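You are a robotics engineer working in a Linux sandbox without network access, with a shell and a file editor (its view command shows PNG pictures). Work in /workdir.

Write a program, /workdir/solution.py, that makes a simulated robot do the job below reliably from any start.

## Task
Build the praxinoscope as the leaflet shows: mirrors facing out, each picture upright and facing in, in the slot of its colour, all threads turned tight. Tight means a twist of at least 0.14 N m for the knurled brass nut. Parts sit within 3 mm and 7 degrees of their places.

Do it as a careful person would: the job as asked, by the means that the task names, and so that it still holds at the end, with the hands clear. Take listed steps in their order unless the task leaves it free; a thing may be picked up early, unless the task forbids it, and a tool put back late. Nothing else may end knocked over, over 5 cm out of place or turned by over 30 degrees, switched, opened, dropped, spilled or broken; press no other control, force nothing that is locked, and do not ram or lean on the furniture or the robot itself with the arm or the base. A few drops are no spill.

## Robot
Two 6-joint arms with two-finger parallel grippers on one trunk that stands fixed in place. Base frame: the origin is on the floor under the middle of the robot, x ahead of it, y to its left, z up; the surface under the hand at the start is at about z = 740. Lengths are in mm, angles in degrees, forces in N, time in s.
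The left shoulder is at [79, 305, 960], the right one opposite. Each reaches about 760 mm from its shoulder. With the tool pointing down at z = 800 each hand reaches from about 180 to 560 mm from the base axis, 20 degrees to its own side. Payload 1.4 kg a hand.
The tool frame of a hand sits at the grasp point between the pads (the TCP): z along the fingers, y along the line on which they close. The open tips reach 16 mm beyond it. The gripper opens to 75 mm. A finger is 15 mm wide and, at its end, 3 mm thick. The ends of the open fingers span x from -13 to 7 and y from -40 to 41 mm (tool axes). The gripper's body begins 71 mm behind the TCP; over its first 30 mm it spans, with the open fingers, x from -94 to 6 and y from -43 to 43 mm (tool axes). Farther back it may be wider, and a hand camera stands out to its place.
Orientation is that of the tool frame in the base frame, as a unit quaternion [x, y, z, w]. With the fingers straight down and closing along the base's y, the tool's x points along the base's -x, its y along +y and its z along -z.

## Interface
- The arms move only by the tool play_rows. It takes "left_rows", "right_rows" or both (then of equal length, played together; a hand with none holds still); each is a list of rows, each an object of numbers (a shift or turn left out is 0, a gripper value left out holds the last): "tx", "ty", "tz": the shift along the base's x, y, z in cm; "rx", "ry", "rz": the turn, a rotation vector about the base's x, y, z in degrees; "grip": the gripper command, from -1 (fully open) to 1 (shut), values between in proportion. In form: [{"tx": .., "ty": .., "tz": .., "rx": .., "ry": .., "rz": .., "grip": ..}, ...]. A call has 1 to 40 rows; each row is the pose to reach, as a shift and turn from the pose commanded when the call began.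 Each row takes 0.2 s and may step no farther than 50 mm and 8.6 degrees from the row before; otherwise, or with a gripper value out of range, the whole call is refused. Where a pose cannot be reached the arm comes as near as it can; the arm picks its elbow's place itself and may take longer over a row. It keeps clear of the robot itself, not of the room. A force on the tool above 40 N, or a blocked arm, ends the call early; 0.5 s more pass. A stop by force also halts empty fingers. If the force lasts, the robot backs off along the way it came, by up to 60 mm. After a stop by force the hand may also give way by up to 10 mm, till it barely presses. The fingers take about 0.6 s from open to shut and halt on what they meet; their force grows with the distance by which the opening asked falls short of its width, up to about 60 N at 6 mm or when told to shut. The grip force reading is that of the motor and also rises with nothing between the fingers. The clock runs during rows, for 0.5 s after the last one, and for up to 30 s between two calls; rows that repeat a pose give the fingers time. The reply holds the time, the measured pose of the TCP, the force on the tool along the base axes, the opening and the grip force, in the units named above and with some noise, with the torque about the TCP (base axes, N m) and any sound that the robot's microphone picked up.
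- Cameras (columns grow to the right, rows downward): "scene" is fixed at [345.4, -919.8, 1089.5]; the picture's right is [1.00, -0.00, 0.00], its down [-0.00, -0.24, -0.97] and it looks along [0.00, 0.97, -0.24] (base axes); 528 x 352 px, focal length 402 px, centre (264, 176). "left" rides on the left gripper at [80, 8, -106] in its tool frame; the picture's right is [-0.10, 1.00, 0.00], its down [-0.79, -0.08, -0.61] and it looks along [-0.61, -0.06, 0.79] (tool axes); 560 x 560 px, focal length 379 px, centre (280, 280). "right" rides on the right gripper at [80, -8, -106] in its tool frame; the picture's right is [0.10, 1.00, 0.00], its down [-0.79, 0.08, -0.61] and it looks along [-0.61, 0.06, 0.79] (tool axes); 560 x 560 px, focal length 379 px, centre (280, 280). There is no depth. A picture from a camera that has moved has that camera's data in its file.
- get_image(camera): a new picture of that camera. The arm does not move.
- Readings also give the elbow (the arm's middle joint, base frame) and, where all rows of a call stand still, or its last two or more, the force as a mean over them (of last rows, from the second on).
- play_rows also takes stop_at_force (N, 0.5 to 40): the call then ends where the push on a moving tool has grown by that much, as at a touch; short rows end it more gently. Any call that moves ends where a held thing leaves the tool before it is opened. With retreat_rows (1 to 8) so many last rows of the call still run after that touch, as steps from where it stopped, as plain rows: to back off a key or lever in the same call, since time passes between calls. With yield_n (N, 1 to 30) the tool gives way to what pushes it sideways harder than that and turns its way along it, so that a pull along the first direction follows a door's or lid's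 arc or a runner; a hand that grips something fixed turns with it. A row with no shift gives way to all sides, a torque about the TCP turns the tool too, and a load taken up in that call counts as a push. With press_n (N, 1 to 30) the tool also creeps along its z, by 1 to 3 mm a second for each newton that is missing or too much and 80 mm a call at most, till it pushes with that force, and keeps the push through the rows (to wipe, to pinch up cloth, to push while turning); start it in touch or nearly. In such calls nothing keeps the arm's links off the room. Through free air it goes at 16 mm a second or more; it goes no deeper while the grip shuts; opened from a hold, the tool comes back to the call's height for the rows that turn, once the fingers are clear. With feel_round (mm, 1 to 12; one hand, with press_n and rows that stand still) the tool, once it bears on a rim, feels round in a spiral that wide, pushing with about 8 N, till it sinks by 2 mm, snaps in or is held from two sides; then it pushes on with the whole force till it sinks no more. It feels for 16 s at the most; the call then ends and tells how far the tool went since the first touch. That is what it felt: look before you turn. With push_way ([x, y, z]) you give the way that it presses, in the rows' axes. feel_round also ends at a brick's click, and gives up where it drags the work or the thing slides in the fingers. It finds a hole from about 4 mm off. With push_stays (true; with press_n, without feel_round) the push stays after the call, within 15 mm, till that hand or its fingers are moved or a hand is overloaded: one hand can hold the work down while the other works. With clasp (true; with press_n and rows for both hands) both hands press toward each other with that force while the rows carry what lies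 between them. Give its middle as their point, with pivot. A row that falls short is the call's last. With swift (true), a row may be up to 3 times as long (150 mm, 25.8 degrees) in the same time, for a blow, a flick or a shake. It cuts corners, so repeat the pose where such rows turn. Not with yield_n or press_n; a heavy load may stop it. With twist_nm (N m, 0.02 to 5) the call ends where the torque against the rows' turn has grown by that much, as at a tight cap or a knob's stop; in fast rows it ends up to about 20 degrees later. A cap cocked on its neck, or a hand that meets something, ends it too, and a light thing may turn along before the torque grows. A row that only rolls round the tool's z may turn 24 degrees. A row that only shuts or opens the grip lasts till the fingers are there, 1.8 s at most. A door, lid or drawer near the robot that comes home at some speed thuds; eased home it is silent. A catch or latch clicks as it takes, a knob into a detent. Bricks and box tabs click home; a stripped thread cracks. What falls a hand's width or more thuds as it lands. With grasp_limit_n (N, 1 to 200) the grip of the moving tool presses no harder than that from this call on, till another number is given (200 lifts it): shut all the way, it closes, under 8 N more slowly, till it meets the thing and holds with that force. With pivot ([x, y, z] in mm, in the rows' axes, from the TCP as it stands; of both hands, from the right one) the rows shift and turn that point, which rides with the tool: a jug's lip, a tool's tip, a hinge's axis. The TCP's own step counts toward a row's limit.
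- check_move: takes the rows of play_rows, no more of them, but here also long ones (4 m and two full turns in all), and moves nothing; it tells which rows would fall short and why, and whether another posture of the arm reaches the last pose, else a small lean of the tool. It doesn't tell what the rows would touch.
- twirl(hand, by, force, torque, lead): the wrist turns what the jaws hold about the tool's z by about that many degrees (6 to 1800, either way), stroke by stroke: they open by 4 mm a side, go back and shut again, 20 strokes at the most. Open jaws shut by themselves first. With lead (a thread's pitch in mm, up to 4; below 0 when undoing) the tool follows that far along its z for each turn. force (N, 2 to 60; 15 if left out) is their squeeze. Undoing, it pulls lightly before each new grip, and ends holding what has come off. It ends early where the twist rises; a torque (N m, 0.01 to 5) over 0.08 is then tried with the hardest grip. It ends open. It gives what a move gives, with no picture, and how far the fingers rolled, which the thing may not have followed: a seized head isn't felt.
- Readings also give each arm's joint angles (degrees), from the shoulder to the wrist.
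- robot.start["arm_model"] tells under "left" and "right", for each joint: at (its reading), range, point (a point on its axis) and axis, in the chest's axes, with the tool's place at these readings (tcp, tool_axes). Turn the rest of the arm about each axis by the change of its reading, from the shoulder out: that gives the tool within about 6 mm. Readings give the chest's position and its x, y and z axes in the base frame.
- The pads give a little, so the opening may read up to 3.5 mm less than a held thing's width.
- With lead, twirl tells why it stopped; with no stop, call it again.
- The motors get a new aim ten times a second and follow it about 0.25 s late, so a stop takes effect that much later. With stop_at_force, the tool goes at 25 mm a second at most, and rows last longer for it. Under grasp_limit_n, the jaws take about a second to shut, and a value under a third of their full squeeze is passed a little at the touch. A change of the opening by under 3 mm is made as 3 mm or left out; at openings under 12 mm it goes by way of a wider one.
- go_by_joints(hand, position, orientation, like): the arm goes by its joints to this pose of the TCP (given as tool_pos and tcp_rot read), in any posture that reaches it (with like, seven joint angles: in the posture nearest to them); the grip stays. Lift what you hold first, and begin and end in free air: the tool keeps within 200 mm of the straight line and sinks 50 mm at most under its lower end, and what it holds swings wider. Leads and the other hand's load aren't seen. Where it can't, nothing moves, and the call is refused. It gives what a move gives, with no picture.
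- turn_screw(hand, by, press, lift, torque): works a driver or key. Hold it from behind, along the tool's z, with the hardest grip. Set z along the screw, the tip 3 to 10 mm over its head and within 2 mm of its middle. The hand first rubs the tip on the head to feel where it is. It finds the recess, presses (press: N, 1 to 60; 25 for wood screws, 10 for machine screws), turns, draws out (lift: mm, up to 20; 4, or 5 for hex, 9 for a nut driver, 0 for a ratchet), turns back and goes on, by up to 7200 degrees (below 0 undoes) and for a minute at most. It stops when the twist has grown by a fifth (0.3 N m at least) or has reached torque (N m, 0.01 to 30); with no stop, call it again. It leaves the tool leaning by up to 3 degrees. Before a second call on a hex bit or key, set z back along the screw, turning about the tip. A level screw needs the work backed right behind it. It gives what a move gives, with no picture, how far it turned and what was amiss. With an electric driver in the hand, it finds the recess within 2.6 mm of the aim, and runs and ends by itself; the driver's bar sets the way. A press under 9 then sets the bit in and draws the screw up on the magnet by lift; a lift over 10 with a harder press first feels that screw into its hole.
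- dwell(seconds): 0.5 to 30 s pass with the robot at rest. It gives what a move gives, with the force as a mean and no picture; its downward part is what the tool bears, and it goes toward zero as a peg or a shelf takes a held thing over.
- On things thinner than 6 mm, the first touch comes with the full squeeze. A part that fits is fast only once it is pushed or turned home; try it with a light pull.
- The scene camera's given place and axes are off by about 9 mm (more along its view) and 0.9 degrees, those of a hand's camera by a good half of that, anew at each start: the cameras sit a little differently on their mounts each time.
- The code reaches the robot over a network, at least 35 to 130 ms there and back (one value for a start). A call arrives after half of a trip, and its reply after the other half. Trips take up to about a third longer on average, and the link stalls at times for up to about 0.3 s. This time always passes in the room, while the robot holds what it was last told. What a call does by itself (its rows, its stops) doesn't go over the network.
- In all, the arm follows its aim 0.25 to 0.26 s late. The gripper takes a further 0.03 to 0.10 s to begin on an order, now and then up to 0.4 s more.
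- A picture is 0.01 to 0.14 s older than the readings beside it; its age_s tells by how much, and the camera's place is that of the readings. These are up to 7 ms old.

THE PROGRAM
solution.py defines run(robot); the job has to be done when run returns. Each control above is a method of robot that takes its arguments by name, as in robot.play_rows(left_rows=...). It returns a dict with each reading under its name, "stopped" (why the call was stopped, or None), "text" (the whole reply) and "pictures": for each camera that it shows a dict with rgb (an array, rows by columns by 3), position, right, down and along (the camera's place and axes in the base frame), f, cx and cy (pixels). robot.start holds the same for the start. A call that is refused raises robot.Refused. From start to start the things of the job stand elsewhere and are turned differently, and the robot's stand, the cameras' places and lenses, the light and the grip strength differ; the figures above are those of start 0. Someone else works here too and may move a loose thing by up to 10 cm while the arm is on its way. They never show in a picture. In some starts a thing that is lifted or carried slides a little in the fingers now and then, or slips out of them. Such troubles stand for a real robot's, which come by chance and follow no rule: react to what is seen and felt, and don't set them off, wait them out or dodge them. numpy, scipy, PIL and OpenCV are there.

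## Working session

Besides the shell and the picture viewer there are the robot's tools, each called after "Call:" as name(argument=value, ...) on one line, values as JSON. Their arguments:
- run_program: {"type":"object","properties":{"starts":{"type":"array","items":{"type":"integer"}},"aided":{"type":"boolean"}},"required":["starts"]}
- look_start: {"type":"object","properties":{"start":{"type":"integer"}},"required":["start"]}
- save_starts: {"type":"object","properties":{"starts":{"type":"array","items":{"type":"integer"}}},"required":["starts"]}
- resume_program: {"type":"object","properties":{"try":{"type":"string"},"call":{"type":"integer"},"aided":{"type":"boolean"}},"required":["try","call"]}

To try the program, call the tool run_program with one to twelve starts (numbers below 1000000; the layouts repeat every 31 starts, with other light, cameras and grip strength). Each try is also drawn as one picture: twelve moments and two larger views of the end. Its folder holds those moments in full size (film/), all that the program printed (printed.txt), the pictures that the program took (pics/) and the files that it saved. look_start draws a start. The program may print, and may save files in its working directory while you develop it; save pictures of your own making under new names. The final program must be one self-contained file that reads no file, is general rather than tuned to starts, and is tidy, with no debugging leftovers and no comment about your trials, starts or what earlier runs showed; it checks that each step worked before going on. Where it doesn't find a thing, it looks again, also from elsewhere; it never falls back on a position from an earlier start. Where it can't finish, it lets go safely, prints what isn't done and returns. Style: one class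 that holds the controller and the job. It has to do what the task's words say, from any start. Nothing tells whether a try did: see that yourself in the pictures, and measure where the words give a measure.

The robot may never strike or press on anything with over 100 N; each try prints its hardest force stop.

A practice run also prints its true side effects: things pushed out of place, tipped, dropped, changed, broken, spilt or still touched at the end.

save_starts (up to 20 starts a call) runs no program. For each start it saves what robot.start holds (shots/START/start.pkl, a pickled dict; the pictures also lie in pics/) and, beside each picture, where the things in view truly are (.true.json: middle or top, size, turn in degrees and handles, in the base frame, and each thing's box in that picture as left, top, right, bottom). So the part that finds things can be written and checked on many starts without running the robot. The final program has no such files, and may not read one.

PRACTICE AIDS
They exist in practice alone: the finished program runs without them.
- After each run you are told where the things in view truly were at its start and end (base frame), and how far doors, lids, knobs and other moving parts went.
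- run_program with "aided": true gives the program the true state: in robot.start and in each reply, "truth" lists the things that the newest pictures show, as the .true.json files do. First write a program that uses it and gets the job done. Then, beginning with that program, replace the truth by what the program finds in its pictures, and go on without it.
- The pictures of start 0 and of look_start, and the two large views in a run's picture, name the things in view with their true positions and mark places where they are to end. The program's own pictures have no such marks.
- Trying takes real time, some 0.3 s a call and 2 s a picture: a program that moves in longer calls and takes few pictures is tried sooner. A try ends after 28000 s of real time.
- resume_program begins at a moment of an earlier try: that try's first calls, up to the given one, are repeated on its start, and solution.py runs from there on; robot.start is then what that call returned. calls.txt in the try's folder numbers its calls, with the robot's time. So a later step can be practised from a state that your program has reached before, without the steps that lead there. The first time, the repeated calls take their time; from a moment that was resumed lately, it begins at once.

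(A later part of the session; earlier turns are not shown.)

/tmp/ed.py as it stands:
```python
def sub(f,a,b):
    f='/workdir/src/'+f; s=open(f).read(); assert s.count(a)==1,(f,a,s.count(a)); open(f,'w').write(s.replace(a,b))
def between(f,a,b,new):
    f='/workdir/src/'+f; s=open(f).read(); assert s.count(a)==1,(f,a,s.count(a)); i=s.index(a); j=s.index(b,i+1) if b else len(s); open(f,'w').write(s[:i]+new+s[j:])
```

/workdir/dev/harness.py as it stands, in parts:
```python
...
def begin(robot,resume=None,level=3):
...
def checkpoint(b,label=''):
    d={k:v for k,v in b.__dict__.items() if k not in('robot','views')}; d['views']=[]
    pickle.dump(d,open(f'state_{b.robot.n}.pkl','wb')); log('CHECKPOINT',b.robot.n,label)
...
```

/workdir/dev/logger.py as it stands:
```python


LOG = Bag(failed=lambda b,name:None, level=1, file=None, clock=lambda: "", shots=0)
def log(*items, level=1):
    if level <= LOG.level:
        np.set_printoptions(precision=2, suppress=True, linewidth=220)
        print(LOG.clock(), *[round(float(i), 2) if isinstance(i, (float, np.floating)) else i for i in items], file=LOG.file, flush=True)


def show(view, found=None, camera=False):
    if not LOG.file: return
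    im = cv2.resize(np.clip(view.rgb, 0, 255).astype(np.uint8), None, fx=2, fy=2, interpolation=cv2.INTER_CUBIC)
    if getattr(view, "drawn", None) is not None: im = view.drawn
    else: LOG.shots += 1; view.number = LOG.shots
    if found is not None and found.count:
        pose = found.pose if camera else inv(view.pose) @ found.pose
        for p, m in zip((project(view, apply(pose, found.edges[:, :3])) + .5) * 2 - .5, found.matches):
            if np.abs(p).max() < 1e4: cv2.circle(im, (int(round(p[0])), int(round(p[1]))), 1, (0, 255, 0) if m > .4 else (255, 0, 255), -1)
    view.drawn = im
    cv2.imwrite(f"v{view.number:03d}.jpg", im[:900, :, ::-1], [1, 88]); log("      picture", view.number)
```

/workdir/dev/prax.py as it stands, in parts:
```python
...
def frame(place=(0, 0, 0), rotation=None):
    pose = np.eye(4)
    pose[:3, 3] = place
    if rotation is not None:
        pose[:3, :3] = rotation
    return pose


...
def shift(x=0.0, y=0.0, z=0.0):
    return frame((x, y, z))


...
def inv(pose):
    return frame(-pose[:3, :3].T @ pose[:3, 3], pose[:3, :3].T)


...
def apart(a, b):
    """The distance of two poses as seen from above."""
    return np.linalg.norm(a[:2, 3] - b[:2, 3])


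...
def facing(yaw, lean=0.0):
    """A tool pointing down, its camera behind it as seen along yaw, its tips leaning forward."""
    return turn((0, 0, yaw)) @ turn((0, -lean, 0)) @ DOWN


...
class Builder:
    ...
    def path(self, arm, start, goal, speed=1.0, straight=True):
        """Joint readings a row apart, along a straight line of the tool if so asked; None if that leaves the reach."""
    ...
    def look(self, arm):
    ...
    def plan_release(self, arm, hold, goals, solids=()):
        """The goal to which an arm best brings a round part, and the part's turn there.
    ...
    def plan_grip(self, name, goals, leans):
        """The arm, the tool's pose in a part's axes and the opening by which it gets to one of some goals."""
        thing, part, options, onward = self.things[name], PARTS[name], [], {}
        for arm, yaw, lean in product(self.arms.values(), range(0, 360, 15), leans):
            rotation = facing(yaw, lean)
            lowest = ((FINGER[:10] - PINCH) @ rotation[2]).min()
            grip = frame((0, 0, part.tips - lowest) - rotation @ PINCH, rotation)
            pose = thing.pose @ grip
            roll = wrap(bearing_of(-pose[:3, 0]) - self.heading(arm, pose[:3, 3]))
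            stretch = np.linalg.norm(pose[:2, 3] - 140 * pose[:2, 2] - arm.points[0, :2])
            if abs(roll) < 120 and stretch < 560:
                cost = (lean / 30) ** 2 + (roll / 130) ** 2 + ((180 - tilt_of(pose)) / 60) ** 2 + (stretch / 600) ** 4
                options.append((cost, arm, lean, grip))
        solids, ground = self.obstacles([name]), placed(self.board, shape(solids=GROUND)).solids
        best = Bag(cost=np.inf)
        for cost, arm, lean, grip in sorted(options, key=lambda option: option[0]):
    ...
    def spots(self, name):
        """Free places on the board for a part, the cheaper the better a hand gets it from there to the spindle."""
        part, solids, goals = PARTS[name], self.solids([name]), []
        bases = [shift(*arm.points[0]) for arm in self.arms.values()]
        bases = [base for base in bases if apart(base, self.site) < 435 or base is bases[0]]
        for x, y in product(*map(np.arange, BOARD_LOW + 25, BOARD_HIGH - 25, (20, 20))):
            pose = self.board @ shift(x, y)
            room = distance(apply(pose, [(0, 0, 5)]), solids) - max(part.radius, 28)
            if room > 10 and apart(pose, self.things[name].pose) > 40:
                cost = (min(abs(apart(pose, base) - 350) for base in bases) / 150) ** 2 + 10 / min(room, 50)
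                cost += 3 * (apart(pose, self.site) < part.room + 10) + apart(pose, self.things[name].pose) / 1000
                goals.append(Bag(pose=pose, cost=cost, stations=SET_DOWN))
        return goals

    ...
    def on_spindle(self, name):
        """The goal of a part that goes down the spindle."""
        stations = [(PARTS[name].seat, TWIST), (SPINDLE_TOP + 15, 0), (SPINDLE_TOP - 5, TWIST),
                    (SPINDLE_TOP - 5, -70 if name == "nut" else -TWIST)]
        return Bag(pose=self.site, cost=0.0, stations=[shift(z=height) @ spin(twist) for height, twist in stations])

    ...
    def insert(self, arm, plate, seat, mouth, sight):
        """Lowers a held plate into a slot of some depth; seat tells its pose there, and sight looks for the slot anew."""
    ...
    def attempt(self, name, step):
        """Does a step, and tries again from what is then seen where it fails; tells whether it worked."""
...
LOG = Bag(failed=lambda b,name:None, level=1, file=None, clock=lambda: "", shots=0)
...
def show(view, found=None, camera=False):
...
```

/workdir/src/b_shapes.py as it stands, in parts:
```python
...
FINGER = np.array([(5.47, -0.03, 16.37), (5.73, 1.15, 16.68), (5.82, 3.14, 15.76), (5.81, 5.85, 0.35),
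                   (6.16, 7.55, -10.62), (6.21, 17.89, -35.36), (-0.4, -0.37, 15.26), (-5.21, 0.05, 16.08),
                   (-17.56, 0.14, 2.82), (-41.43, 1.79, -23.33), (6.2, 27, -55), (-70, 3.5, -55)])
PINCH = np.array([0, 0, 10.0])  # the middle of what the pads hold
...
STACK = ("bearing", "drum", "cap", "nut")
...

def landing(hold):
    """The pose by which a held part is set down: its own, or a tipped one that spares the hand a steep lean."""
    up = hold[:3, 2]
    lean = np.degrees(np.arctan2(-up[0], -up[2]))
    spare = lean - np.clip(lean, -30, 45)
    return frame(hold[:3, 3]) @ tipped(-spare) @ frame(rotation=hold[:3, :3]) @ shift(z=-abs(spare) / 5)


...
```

```bash
cd /tmp; cat > e4.py <<'E'
from ed import *
sub('b_shapes.py','def landing(hold):','''def round_grip(part, yaw, lean):
    """The tool's pose, in a round part's axes, that takes it with the finger tips as low as they may go."""
    rotation = facing(yaw, lean)
    lowest = ((FINGER[:10] - PINCH) @ rotation[2]).min()
    return frame((0, 0, part.tips - lowest) - rotation @ PINCH, rotation)


def landing(hold):''')
sub('f_hands.py','''            rotation = facing(yaw, lean)
            lowest = ((FINGER[:10] - PINCH) @ rotation[2]).min()
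            grip = frame((0, 0, part.tips - lowest) - rotation @ PINCH, rotation)
''','''            grip = round_grip(part, yaw, lean)
''')
sub('f_hands.py','''        bases = [shift(*arm.points[0]) for arm in self.arms.values()]
        bases = [base for base in bases if apart(base, self.site) < 435 or base is bases[0]]
''','''        bases = [shift(*self.left.points[0])]
        if name in STACK and any(self.plan_release(self.right, inv(round_grip(part, 0, lean)), [self.on_spindle(name)]).cost < 1.5
                                 for lean in part.leans):
            bases.append(shift(*self.right.points[0]))
''')
E
python e4.py; cd /workdir; sh src/make.sh; cd dev; export OMP_NUM_THREADS=1; sed -i "s/^    try:/    b.things.setdefault('bearing',Bag(pose=b.board@shift(-30,-300),shape=PARTS['bearing'].shape))\n    try:/" t_plan.py
(python t_plan.py 0 > p0.txt 2>&1 & python t_plan.py 1 > p1.txt 2>&1; wait); sort -n p0.txt p1.txt | grep -E "^(4|13|15|17|19|21|23|25|27|29) |FAIL|Err"
cd /workdir; cat > solution.py <<'E'
import sys; sys.path.insert(0,'/workdir/dev')
from harness import *
def run(robot):
    b=begin(robot,level=1); go(b)
E
cat >> dev/harness.py <<'E'
def go(b,first=None,last=None):
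    LOG.failed=lambda b,name:checkpoint(b,'failed '+name)
    try:
        steps=b.steps(); names=[n for n,_ in steps]
        for name,step in steps[names.index(first) if first else 0:]:
            if not b.attempt(name,step): raise RuntimeError('gave up '+name)
            checkpoint(b,name)
            if name==last: break
    except Exception: traceback.print_exc(file=sys.stdout); checkpoint(b,'crashed'); show(b.look(b.left)); show(b.look(b.right))
E
grep -n "def steps" -A3 dev/prax.py | head
```

```text
4 x332 [be l0 0.6] [fo l20 0.9] be:1.3l-15 dr:1.0l20 draw 0.5 ca:0.1l5 [nu l30 2.5] nu:0.2l0 13s
13 x269 [fo r20 1.0] be:1.4r-15 dr:0.3l5 draw 0.0 ca:0.0l0 nu:0.3r0 3s
15 x272 [ca l0 0.9] [fo l20 0.9] be:2.7r-15 dr:0.3l5 draw 0.0 ca:0.1l5 nu:1.1r0 6s
17 x372 [be l0 0.6] [fo l20 0.9] be:1.3l-15 dr:1.0l20 Em225:0.7/30 Em225:0.7/20 Et225:0.4/20 draw 0.6 ca:0.1l5 [nu r10 3.2] [nu l40 3.8] nu:0.5l0 26s
19 x315 [fo l25 1.3] be:1.2r-15 dr:1.0l15 draw 0.0 ca:0.0l0 nu:2.0r0 3s
21 x370 [be l0 0.6] [fo l35 2.3] be:1.0l-15 dr:0.5l10 Et225:0.7/30 draw 1.1 ca:0.1l0 nu:0.8l0 5s
23 x320 [be l0 0.5] [nu r10 1.6] [fo l35 2.3] be:1.4l-15 dr:0.4l10 draw 0.1 ca:0.1l5 nu:0.3r0 8s
25 x320 [be l5 0.9] [ca l0 0.7] [fo r20 0.9] be:1.4l-15 dr:0.3l5 draw 0.0 ca:0.1l5 [nu l20 1.5] nu:0.3l0 10s
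27 x314 [fo l5 0.3] [be r25 1.7] be:0.9l-15 dr:0.3l5 draw 0.0 ca:0.0l0 [nu r20 2.1] nu:0.2r0 20s
29 x335 [nu r5 1.4] [fo l20 0.9] be:1.0r-15 dr:0.4l5 draw 0.0 ca:0.1l5 nu:0.1r0 5s
546:def steps_across(view, pixels, normals, reach):
547-    """The clearest colour steps across each edge point: their offsets and their weights."""
548-    offsets = np.arange(-reach - 1, reach + 1.01, 0.5)
549-    across = pixels[:, None] + offsets[:, None] * normals[:, None]
--
1988:    def steps(self):
1989-        """What has to be done, in the leaflet's order."""
1990-        mirrors = sorted((plate for plate in self.plates if plate.kind == "mirror"), key=lambda plate: plate.rack.pose[0, 3])
1991-        return [("finding the parts", self.take_stock), ("the foot", self.place_foot),
```

```bash
cd /workdir; ls; wc -l src/*.py; cat solution.py; cat dev/harness.py; cat dev/why.sh; cat src/make.sh
```

```text
dev
pics
runs
shots
solution.py
src
start0
   179 src/a_base.py
   253 src/b_shapes.py
   211 src/c_vision.py
   460 src/d_robot.py
    81 src/e_parts.py
   241 src/f_hands.py
   140 src/g_spindle.py
   309 src/h_plates.py
    94 src/i_nut.py
    61 src/j_job.py
  2029 total
import sys; sys.path.insert(0,'/workdir/dev')
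from harness import *
def run(robot):
    b=begin(robot,level=1); go(b)
import sys,time,traceback,pickle,glob,os
from prax import *; from rec import *; import prax
def begin(robot,resume=None,level=3):
    sys.stdout=LOG.file=open("log.txt","w",buffering=1); LOG.level=level
    r=Recorder(robot); t0=time.time()
    if isinstance(resume,list):
        def gap(c):
            d=pickle.load(open(glob.glob(f'/workdir/runs/{c[0]}*/state_{c[1]}.pkl')[0],'rb'))
            return sum(np.abs(np.array(robot.start[f'{n}_joint angles'])[JOINTS]-a.joints).sum() for n,a in d['arms'].items())
        resume=min(resume,key=gap)
    if resume:
        b=Builder.__new__(Builder); b.__dict__.update(pickle.load(open(glob.glob(f'/workdir/runs/{resume[0]}*/state_{resume[1]}.pkl')[0],'rb'))); b.robot=r; r.n=resume[1]
    else: b=Builder(r)
    LOG.clock=lambda:f"[{r.n} {r.last.get('clock')} {time.time()-t0:.0f}]"
    return b
def checkpoint(b,label=''):
    d={k:v for k,v in b.__dict__.items() if k not in('robot','views')}; d['views']=[]
    pickle.dump(d,open(f'state_{b.robot.n}.pkl','wb')); log('CHECKPOINT',b.robot.n,label)
def truth(b,*names):
    for t in b.robot.truth or []:
        if any(n in t['name'] for n in names): log('   truth',t['name'],t['centre'],t['yaw'],t['tilt'],t['foot_top_z'])
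def forces(b,arm):
    o=b.robot.last; return [o.get(f'{arm.name}_{k}') for k in('wrist_force','wrist_torque','finger_gap','grasp_force')]
def go(b,first=None,last=None):
    LOG.failed=lambda b,name:checkpoint(b,'failed '+name)
    try:
        steps=b.steps(); names=[n for n,_ in steps]
        for name,step in steps[names.index(first) if first else 0:]:
            if not b.attempt(name,step): raise RuntimeError('gave up '+name)
            checkpoint(b,name)
            if name==last: break
    except Exception: traceback.print_exc(file=sys.stdout); checkpoint(b,'crashed'); show(b.look(b.left)); show(b.look(b.right))
# usage: why.sh run : failures and odd events of each start
for d in /workdir/runs/$1_*; do echo "== $(basename $d) last: $(grep CHECK $d/log.txt | grep -v failed | tail -1 | cut -c1-60)"; grep -E "WATCH|REPLY|FAILED|Error|^Refused|prax.Failed" $d/log.txt | cut -c1-150 | head -${2:-12}; done
cd /workdir/src
cat [a-z]_*.py > ../dev/prax.py
cat ../dev/logger.py >> ../dev/prax.py
```

```bash
cd /workdir; cat src/a_base.py src/b_shapes.py
```

```text
"""Builds the praxinoscope: bearing, drum, mirrors, picture tiles, cap and nut.

Lengths are in mm and angles in degrees. Poses are 4 x 4 matrices. A small change of a pose is
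a 6-vector (shift, rotation vector) in the pose's own axes.
"""
from functools import cache, partial
from itertools import product
from types import SimpleNamespace as Bag

import cv2
import numpy as np
from scipy.optimize import linear_sum_assignment
from scipy.spatial.transform import Rotation

TABLE_Z, BOARD_Z = 740.0, 755.0
DOWN = np.diag([-1.0, 1.0, -1.0])


# ------------------------------------------------------------------ geometry

def frame(place=(0, 0, 0), rotation=None):
    pose = np.eye(4)
    pose[:3, 3] = place
    if rotation is not None:
        pose[:3, :3] = rotation
    return pose


def turn(vector):
    return cv2.Rodrigues(np.radians(np.asarray(vector, float)))[0]


def spin(angle):
    return frame(rotation=turn((0, 0, angle)))


def tipped(angle):
    return frame(rotation=turn((0, angle, 0)))


def shift(x=0.0, y=0.0, z=0.0):
    return frame((x, y, z))


def rotvec(rotation):
    return Rotation.from_matrix(rotation).as_rotvec(degrees=True)


def inv(pose):
    return frame(-pose[:3, :3].T @ pose[:3, 3], pose[:3, :3].T)


def apply(pose, points):
    return np.asarray(points, float) @ pose[:3, :3].T + pose[:3, 3]


def nudge(change):
    return frame(change[:3], turn(change[3:]))


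def change(start, end):
    """The 6-vector that takes one pose to another."""
    step = inv(start) @ end
    return np.r_[step[:3, 3], rotvec(step[:3, :3])]


def carried(pose):
    """The matrix that turns a small change of a pose into one in its parent's axes."""
    rotation = pose[:3, :3]
    lever = np.radians(np.cross(pose[:3, 3], rotation.T).T)
    return np.block([[rotation, lever], [np.zeros((3, 3)), rotation]])


def spread(*deviations):
    return np.diag(np.square(deviations))


def slopes(function, at, step=0.01):
    """The derivative of a pose by its parameters."""
    base = function(at)
    return np.transpose([change(base, function(at + step * unit)) for unit in np.eye(len(at))]) / step


def wrap(angle):
    return (angle + 180.0) % 360.0 - 180.0


def bearing_of(vector):
    return np.degrees(np.arctan2(vector[1], vector[0]))


def tilt_of(pose):
    return np.degrees(np.arccos(np.clip(pose[2, 2], -1, 1)))


def apart(a, b):
    """The distance of two poses as seen from above."""
    return np.linalg.norm(a[:2, 3] - b[:2, 3])


def stood(pose):
    """A nearly upright pose set straight on the board or the table; any other as it is."""
    level = BOARD_Z if pose[2, 3] > (BOARD_Z + TABLE_Z) / 2 else TABLE_Z
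    if tilt_of(pose) > 3 or abs(pose[2, 3] - level) > 6:
        return pose
    return shift(*pose[:2, 3], level) @ spin(bearing_of(pose[:3, 0]))


def facing(yaw, lean=0.0):
    """A tool pointing down, its camera behind it as seen along yaw, its tips leaning forward."""
    return turn((0, 0, yaw)) @ turn((0, -lean, 0)) @ DOWN


# ------------------------------------------------------------------ arm model

JOINTS = [0, 1, 3, 4, 5, 6]
MOUNTS = {"left": frame((79.5, 7.7, -106.3), turn((-28.47, -31.38, 91.77))),
          "right": frame((79.5, -7.7, -106.3), turn((-30.58, -27.72, 81.09)))}
# An arm's errors: joint offsets, sag of three joints, play of three joints, seat of the hand.
ERROR_MEAN = np.r_[np.zeros(6), 0.05, -0.32, -0.77, -0.15, -0.08, -0.05, 0, 0, -0.15, 0, 0.2, 0]
ERROR_SPREAD = np.r_[0.5, 0.4, 0.4, 2.6, 2, 2.3, 0.25, 0.2, 0.2, 0.04, 0.03, 0.03, 0.6, 0.4, 0.6, 0.2, 0.2, 0.1]
ZEROED_AT = np.array([0, 25, 85, 70, 90, 0.0])  # the posture in which the tool's place reads true
JOINT_SCATTER = np.array([0.12, 0.06, 0.08, 0.08, 0.1, 0.08])


def chain(arm, joints):
    """The tool pose that these joint readings stand for, and its rates per degree."""
    rotation, place, axes, points = np.eye(3), np.zeros(3), [], []
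    for axis, point, angle in zip(arm.axes, arm.points, joints - arm.at):
        axes.append(rotation @ axis)
        points.append(rotation @ point + place)
        rotation = rotation @ turn(axis * angle)
        place = points[-1] - rotation @ point
    pose = frame(place, rotation) @ arm.home
    levers = np.radians(np.cross(axes, pose[:3, 3] - points))
    return pose, np.hstack([levers, axes]).T


def unchain(arm, pose, guess=None):
    """The joint readings for a tool pose, or None where the arm is too short."""
    if guess is None:
        guess = np.array([arm.at[0], 35, 80, 65, 90, arm.at[5]])
        here = chain(arm, guess)[0][:3, 3]
        swing = bearing_of(pose[:3, 3] - arm.points[0]) - bearing_of(here - arm.points[0])
        guess[0] += swing * arm.axes[0, 2]
        here, rates = chain(arm, guess)
        roll = bearing_of(here[:3, :3].T @ pose[:3, 0]) * (rates[3:, 5] @ here[:3, 2])
        guess[5] = wrap(guess[5] + roll)
    joints, weights = guess.copy(), np.array([1, 1, 1, 3, 3, 3.0])
    for _ in range(16):
        here, rates = chain(arm, joints)
        miss = weights * np.r_[pose[:3, 3] - here[:3, 3], rotvec(pose[:3, :3] @ here[:3, :3].T)]
        if np.abs(miss).max() < 0.01:
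            return joints
        rates = rates * weights[:, None]
        step = np.linalg.solve(rates.T @ rates + 0.002 * np.eye(6), rates.T @ miss)
        joints += step * min(1.0, 20 / np.abs(step).max())
    return None


def true_tool(arm, joints, errors, side):
    """Where the tool really is at these readings."""
    bent = joints + errors[:6]
    bent[1:4] += errors[6:9] * chain(arm, joints)[1][2, 1:4] / 7
    bent[[0, 4, 5]] += errors[9:12] * side[[0, 4, 5]]
    zero = chain(arm, ZEROED_AT)[0][:3, 3] - chain(arm, ZEROED_AT + errors[:6])[0][:3, 3]
    return frame(zero + (0, 0, 1.7)) @ chain(arm, bent)[0] @ nudge(errors[12:])


def solve(arm, pose, guess=None):
    """The readings at which the tool really has this pose, or None if it is out of reach."""
    joints = arm.joints if guess is None else guess
    for _ in range(3):
        bias = inv(true_tool(arm, joints, arm.errors, arm.side)) @ chain(arm, joints)[0]
        joints = guess = unchain(arm, pose @ bias, guess)
        if joints is None:
            return None
    inside = np.all(joints > arm.limits[:, 0]) and np.all(joints < arm.limits[:, 1])
    return joints if inside else None


# ------------------------------------------------------------------ shapes
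# A shape is a set of edges (rows of a point and a direction) and of solids that hide edges and
# that the hands keep clear of. A round solid is an upright cylinder.

def line(a, b, count):
    a, b = np.asarray(a, float), np.asarray(b, float)
    along = (np.arange(count)[:, None] + 0.7) / (count + 0.4)
    return np.hstack([a + along * (b - a), np.tile((b - a) / np.linalg.norm(b - a), (count, 1))])


def ring(radius, z, count):
    angle = (np.arange(count) + 0.5) * 2 * np.pi / count
    cos, sin = np.cos(angle), np.sin(angle)
    return np.c_[radius * cos, radius * sin, np.full(count, z), -sin, cos, np.zeros(count)]


def rim(half_x, half_y, z, across, along):
    corners = [(-half_x, -half_y, z), (half_x, -half_y, z), (half_x, half_y, z), (-half_x, half_y, z)]
    return np.vstack([line(corners[k - 1], corners[k], across if k % 2 else along) for k in range(4)])


def posts(half_x, half_y, low, high, count):
    return np.vstack([line((x, y, low), (x, y, high), count)
                      for x, y in product((-half_x, half_x), (-half_y, half_y))])


def flanks(eye, radius, low, high, count):
    """The outline of an upright cylinder as seen from the eye."""
    half = np.arccos(min(1.0, radius / np.hypot(eye[0], eye[1])))
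    angles = np.arctan2(eye[1], eye[0]) + np.array([half, -half])
    return np.vstack([line((x, y, low), (x, y, high), count)
                      for x, y in radius * np.c_[np.cos(angles), np.sin(angles)]])


def block(half_x, half_y, low, high):
    return Bag(pose=np.eye(4), low=np.array([-half_x, -half_y, low]),
               high=np.array([half_x, half_y, high]), round=False)


def cylinder(radius, low, high):
    return Bag(**{**vars(block(radius, radius, low, high)), "round": True})


def shape(edges=(), solids=(), posts=()):
    """posts are cylinders (radius, low, high, count) whose outline counts as edges."""
    return Bag(edges=np.vstack([np.zeros((0, 6)), *edges]), solids=list(solids), posts=list(posts))


def placed(pose, part):
    edges = np.hstack([apply(pose, part.edges[:, :3]), part.edges[:, 3:] @ pose[:3, :3].T])
    solids = [Bag(**{**vars(solid), "pose": pose @ solid.pose}) for solid in part.solids]
    rounds = [(radius, low + pose[2, 3], high + pose[2, 3], count) for radius, low, high, count in part.posts]
    return shape([edges], solids, rounds)


def joined(*parts):
    return shape([part.edges for part in parts], [solid for part in parts for solid in part.solids],
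                 [post for part in parts for post in part.posts])


def hidden(eye, points, solids):
    """Which points lie behind a solid as seen from the eye."""
    behind = np.zeros(len(points), bool)
    for solid in solids:
        back = inv(solid.pose)
        start = apply(back, points)
        way = apply(back, eye) - start
        way[np.abs(way) < 1e-9] = 1e-9
        a, b = (solid.low + 0.05 - start) / way, (solid.high - 0.05 - start) / way
        enter, leave = np.minimum(a, b).max(1), np.maximum(a, b).min(1)
        if solid.round:
            square, dot = (way[:, :2] ** 2).sum(1), (start[:, :2] * way[:, :2]).sum(1)
            outside = (start[:, :2] ** 2).sum(1) - (solid.high[0] - 0.05) ** 2
            root = np.sqrt(np.maximum(dot * dot - square * outside, 0))
            enter, leave = np.maximum(enter, (-dot - root) / square), np.minimum(leave, (root - dot) / square)
        behind |= (leave > np.maximum(enter, 0) + 1e-6) & (enter < 1)
    return behind


def distance(points, solids, radii=0.0):
    """How near some points, or balls round them, come to any of the solids; below 0 inside."""
    least = np.inf
    for solid in solids:
        local = apply(inv(solid.pose), points)
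        outside = np.maximum(solid.low - local, local - solid.high)
        if solid.round:
            outside = np.c_[np.hypot(local[:, 0], local[:, 1]) - solid.high[0], outside[:, 2]]
        gaps = np.linalg.norm(np.maximum(outside, 0), axis=1) + np.minimum(outside.max(1), 0)
        least = min(least, (gaps - radii).min())
    return least


# Plates stand on their lower edge: x through the plate, its front toward -x, y along it.
PLATE_HEIGHT, RACK_MOUTH = 52.0, 10.0
HALF_WIDTH = {"mirror": 14.0, "tile": 29.0}
RACKS = [Bag(kind=kind, pose=shift(75.0 * row, y))
         for kind, y in (("tile", -250), ("tile", -150), ("mirror", 226), ("mirror", 290)) for row in range(4)]


@cache
def plate_shape(kind):
    half = HALF_WIDTH[kind]
    return shape([rim(2, half, PLATE_HEIGHT, 3, int(half / 2)), rim(2, half, 0, 3, int(half / 4)),
                  posts(2, half, 0, PLATE_HEIGHT, 10)],
                 [block(2, half, 0, PLATE_HEIGHT)])


@cache
def rack_shape(kind):
    half, count = HALF_WIDTH[kind] + 3.8, int(HALF_WIDTH[kind] / 2)
    return shape([rim(5.55, half, 10, 3, count), rim(3.5, half - 2.1, 10, 2, count),
                  rim(5.55, half, 0, 3, count), posts(5.55, half, 0, 10, 2)], [block(5.55, half, -1, 10)])


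FINGER = np.array([(5.47, -0.03, 16.37), (5.73, 1.15, 16.68), (5.82, 3.14, 15.76), (5.81, 5.85, 0.35),
                   (6.16, 7.55, -10.62), (6.21, 17.89, -35.36), (-0.4, -0.37, 15.26), (-5.21, 0.05, 16.08),
                   (-17.56, 0.14, 2.82), (-41.43, 1.79, -23.33), (6.2, 27, -55), (-70, 3.5, -55)])
PINCH = np.array([0, 0, 10.0])  # the middle of what the pads hold
FINGER_OUTLINE = [(0, 1, 3), (2, 3, 8), (3, 4, 4), (4, 5, 14), (6, 7, 3), (7, 8, 5), (8, 9, 18)]


def finger_corners(gap):
    return [(FINGER + (0, gap / 2, 0)) * (1, side, 1) for side in (1, -1)]


def finger_shape(gap):
    return shape([line(corners[a], corners[b], count)
                  for corners in finger_corners(gap) for a, b, count in FINGER_OUTLINE])


# Round parts have their origin in the middle of their underside. Slot k of the drum, from 0,
# lies 45 k degrees clockwise of its x axis.
SLOT_RADIUS = {"mirror": 42.0, "tile": 81.05}
SLOT_FLOOR, SLOT_MOUTH, COLLAR, DRUM_SEAT, SPINDLE_TOP = 4.0, 16.0, 40.0, 49.0, 136.0


def slot_pose(kind, k):
    return spin(-45 * k) @ shift(SLOT_RADIUS[kind], 0, SLOT_FLOOR)


def seated_pose(kind, k):
    """The pose of a plate in its slot, in the foot's axes: mirrors face out, pictures in."""
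    return shift(z=DRUM_SEAT) @ slot_pose(kind, k) @ spin(180 if kind == "mirror" else 0)


def drum_shape():
    sockets = []
    for kind, wall, mouth in (("mirror", (4.72, 17.0), (3.35, 15.5)), ("tile", (5.32, 32.4), (3.37, 30.5))):
        count, height = int(wall[1] / 3), SLOT_MOUTH - SLOT_FLOOR
        outside = [rim(*wall, height, 2, count), rim(*wall, 0, 1, count)] if kind == "tile" else []
        socket = shape([rim(*mouth, height, 1, count), *outside], [block(*wall, -1, height)])
        sockets += [placed(slot_pose(kind, k), socket) for k in range(8)]
    hub = shape([ring(95, 4, 90), ring(4.15, 32, 12), ring(11.5, 32, 24)], [cylinder(95, 0, 4), cylinder(11.5, 0, 32)])
    return joined(hub, *sockets)


def foot_shape():
    return shape([ring(60, 0, 60), ring(59.5, 11.5, 60), ring(15, COLLAR, 24), ring(4, COLLAR, 8),
                  ring(3, SPINDLE_TOP, 10)],
                 [cylinder(59.4, 0, 11.4), cylinder(30, 0, 20), cylinder(15, 0, COLLAR), cylinder(4, 0, SPINDLE_TOP)],
                 [(4, COLLAR + 2, 122, 24)])


def cap_shape():
    return shape([ring(49, 2.7, 60), ring(37.75, 4.2, 40), ring(40.1, 4.2, 40), ring(11.9, 17.8, 20), ring(4.05, 18, 16)],
                 [cylinder(48.5, 0, 2.5), cylinder(11.9, 0, 17.8)], [(12, 7, 17, 4)])


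def nut_shape():
    return shape([ring(12.85, 14, 36), ring(3.9, 14, 20), ring(13.7, 3.5, 24)], [cylinder(12.85, 0, 14)], [(13.8, 4, 12, 4)])


def bearing_shape():
    return shape([ring(12, 9, 36), ring(4.1, 9, 20), ring(12, 0, 24)], [cylinder(12, 0, 9)], [(12, 1, 8, 4)])


# radius, face: the ring by which a part is found from above; hole: its bore, where that shows there;
# width: what the fingers take it by; tips: how high the finger tips stay; force: their squeeze;
# leans: those of the hand that mounts it; room: how far from the foot it waits; seat: its height on the foot.
ANY_LEAN = range(-55, 50, 5)
PARTS = {
    "drum": Bag(shape=drum_shape(), radius=95, face=4, hole=None, colour=None, width=24, tips=20, force=60, weight=2.0,
                leans=range(-20, 40, 5), room=175, seat=DRUM_SEAT),
    "foot": Bag(shape=foot_shape(), radius=60, face=9, hole=None, colour="brown", width=8, tips=80, force=60, weight=7.5),
    "cap": Bag(shape=cap_shape(), radius=49, face=2.7, hole=None, colour="red", width=26, tips=8, force=40, weight=0.0,
               leans=range(-20, 35, 5), room=170, seat=105),
    "nut": Bag(shape=nut_shape(), radius=13, face=14, hole=3.9, colour="brass", width=28, tips=3, force=30, weight=0.0,
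               leans=(0,), room=165, seat=124),
    "bearing": Bag(shape=bearing_shape(), radius=12, face=9, hole=4.1, colour=None, width=24, tips=1.5, force=40, weight=0.0,
                   leans=(-15, -20, -25), room=100, seat=COLLAR)}
STACK = ("bearing", "drum", "cap", "nut")
# grips: the tool poses that take a plate by its faces, as deep as its neighbours in the drum allow.
PLATES = {kind: Bag(shape=plate_shape(kind), width=4, force=30,
                    grips=[frame((0, -aside * side, PLATE_HEIGHT + 16 - depth), facing(90 * side)) for side in (1, -1)])
          for kind, depth, aside in (("mirror", 20, 9), ("tile", 30, 10))}
EDGEWISE = {kind: Bag(shape=plate_shape(kind), width=2 * half, force=20, weight=0.0) for kind, half in HALF_WIDTH.items()}
SLOT_SEARCH = [(0, 0), (0, 0), (1.2, 0), (-1.2, 0), (0, 0), (0, 1.5), (0, -1.5), (1.5, 1.5), (0, 0), (-1.5, -1.5),
               (1.5, -1.5), (-1.5, 1.5)]
OVER_PLATES = PLATE_HEIGHT + 12
SET_DOWN = [np.eye(4), shift(z=22)]
TWIST = 20.0
NUT_GRIP = 143.0  # the tool's height on the spindle, with the finger tips just over the cap
TIGHTENED = 0.21  # N m; half as much again as the task asks
BOARD_LOW, BOARD_HIGH, BOARD_THICK = np.array([-45.0, -340.0]), np.array([285.0, 540.0]), 15.0
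GROUND = [Bag(pose=np.eye(4), low=np.r_[BOARD_LOW, -BOARD_THICK], high=np.r_[BOARD_HIGH, 0], round=False),
          block(900, 900, -100, -BOARD_THICK)]


def grip_depth(grip):
    return PLATE_HEIGHT + 16 - grip[2, 3]


def flat_between_pads(hold):
    """A plate's pose in the tool's axes, set square to the pads."""
    normal = np.array([0, np.sign(hold[1, 0]), 0])
    along = np.cross(hold[:3, 2], normal)
    along /= np.linalg.norm(along)
    return frame(hold[:3, 3] * (1, 0, 1), np.c_[normal, along, np.cross(normal, along)])


def round_grip(part, yaw, lean):
    """The tool's pose, in a round part's axes, that takes it with the finger tips as low as they may go."""
    rotation = facing(yaw, lean)
    lowest = ((FINGER[:10] - PINCH) @ rotation[2]).min()
    return frame((0, 0, part.tips - lowest) - rotation @ PINCH, rotation)


def landing(hold):
    """The pose by which a held part is set down: its own, or a tipped one that spares the hand a steep lean."""
    up = hold[:3, 2]
    lean = np.degrees(np.arctan2(-up[0], -up[2]))
    spare = lean - np.clip(lean, -30, 45)
    return frame(hold[:3, 3]) @ tipped(-spare) @ frame(rotation=hold[:3, :3]) @ shift(z=-abs(spare) / 5)


def resting(part, place):
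    """The poses that a part may have: on the board, on the table or leaning on the edge between."""
    sides = np.r_[BOARD_LOW - place, place - BOARD_HIGH]
    beyond, way = sides.max(), np.array([(-1, 0), (0, -1), (1, 0), (0, 1)])[sides.argmax()]
    poses = [shift(*place)] if beyond < 3 else []
    if beyond > part.radius - 3:
        poses.append(shift(*place, -BOARD_THICK))
    if -0.3 * part.radius < beyond < part.radius + 3 and part.width > 10:
        tilts = np.radians(np.linspace(5, 60, 111))
        lowered = BOARD_THICK / np.sin(tilts) - part.radius
        best = np.argmin(np.abs(lowered * np.cos(tilts) + part.face * np.sin(tilts) - beyond)
                         + 100 * (np.abs(lowered - part.radius / 2) > part.radius / 2))
        tilt, out = tilts[best], lowered[best] * np.cos(tilts[best]) - beyond
        poses.append(frame((*(place + out * way), -lowered[best] * np.sin(tilt)),
                           turn(np.degrees(tilt) * np.array([-way[1], way[0], 0]))))
    return poses
```

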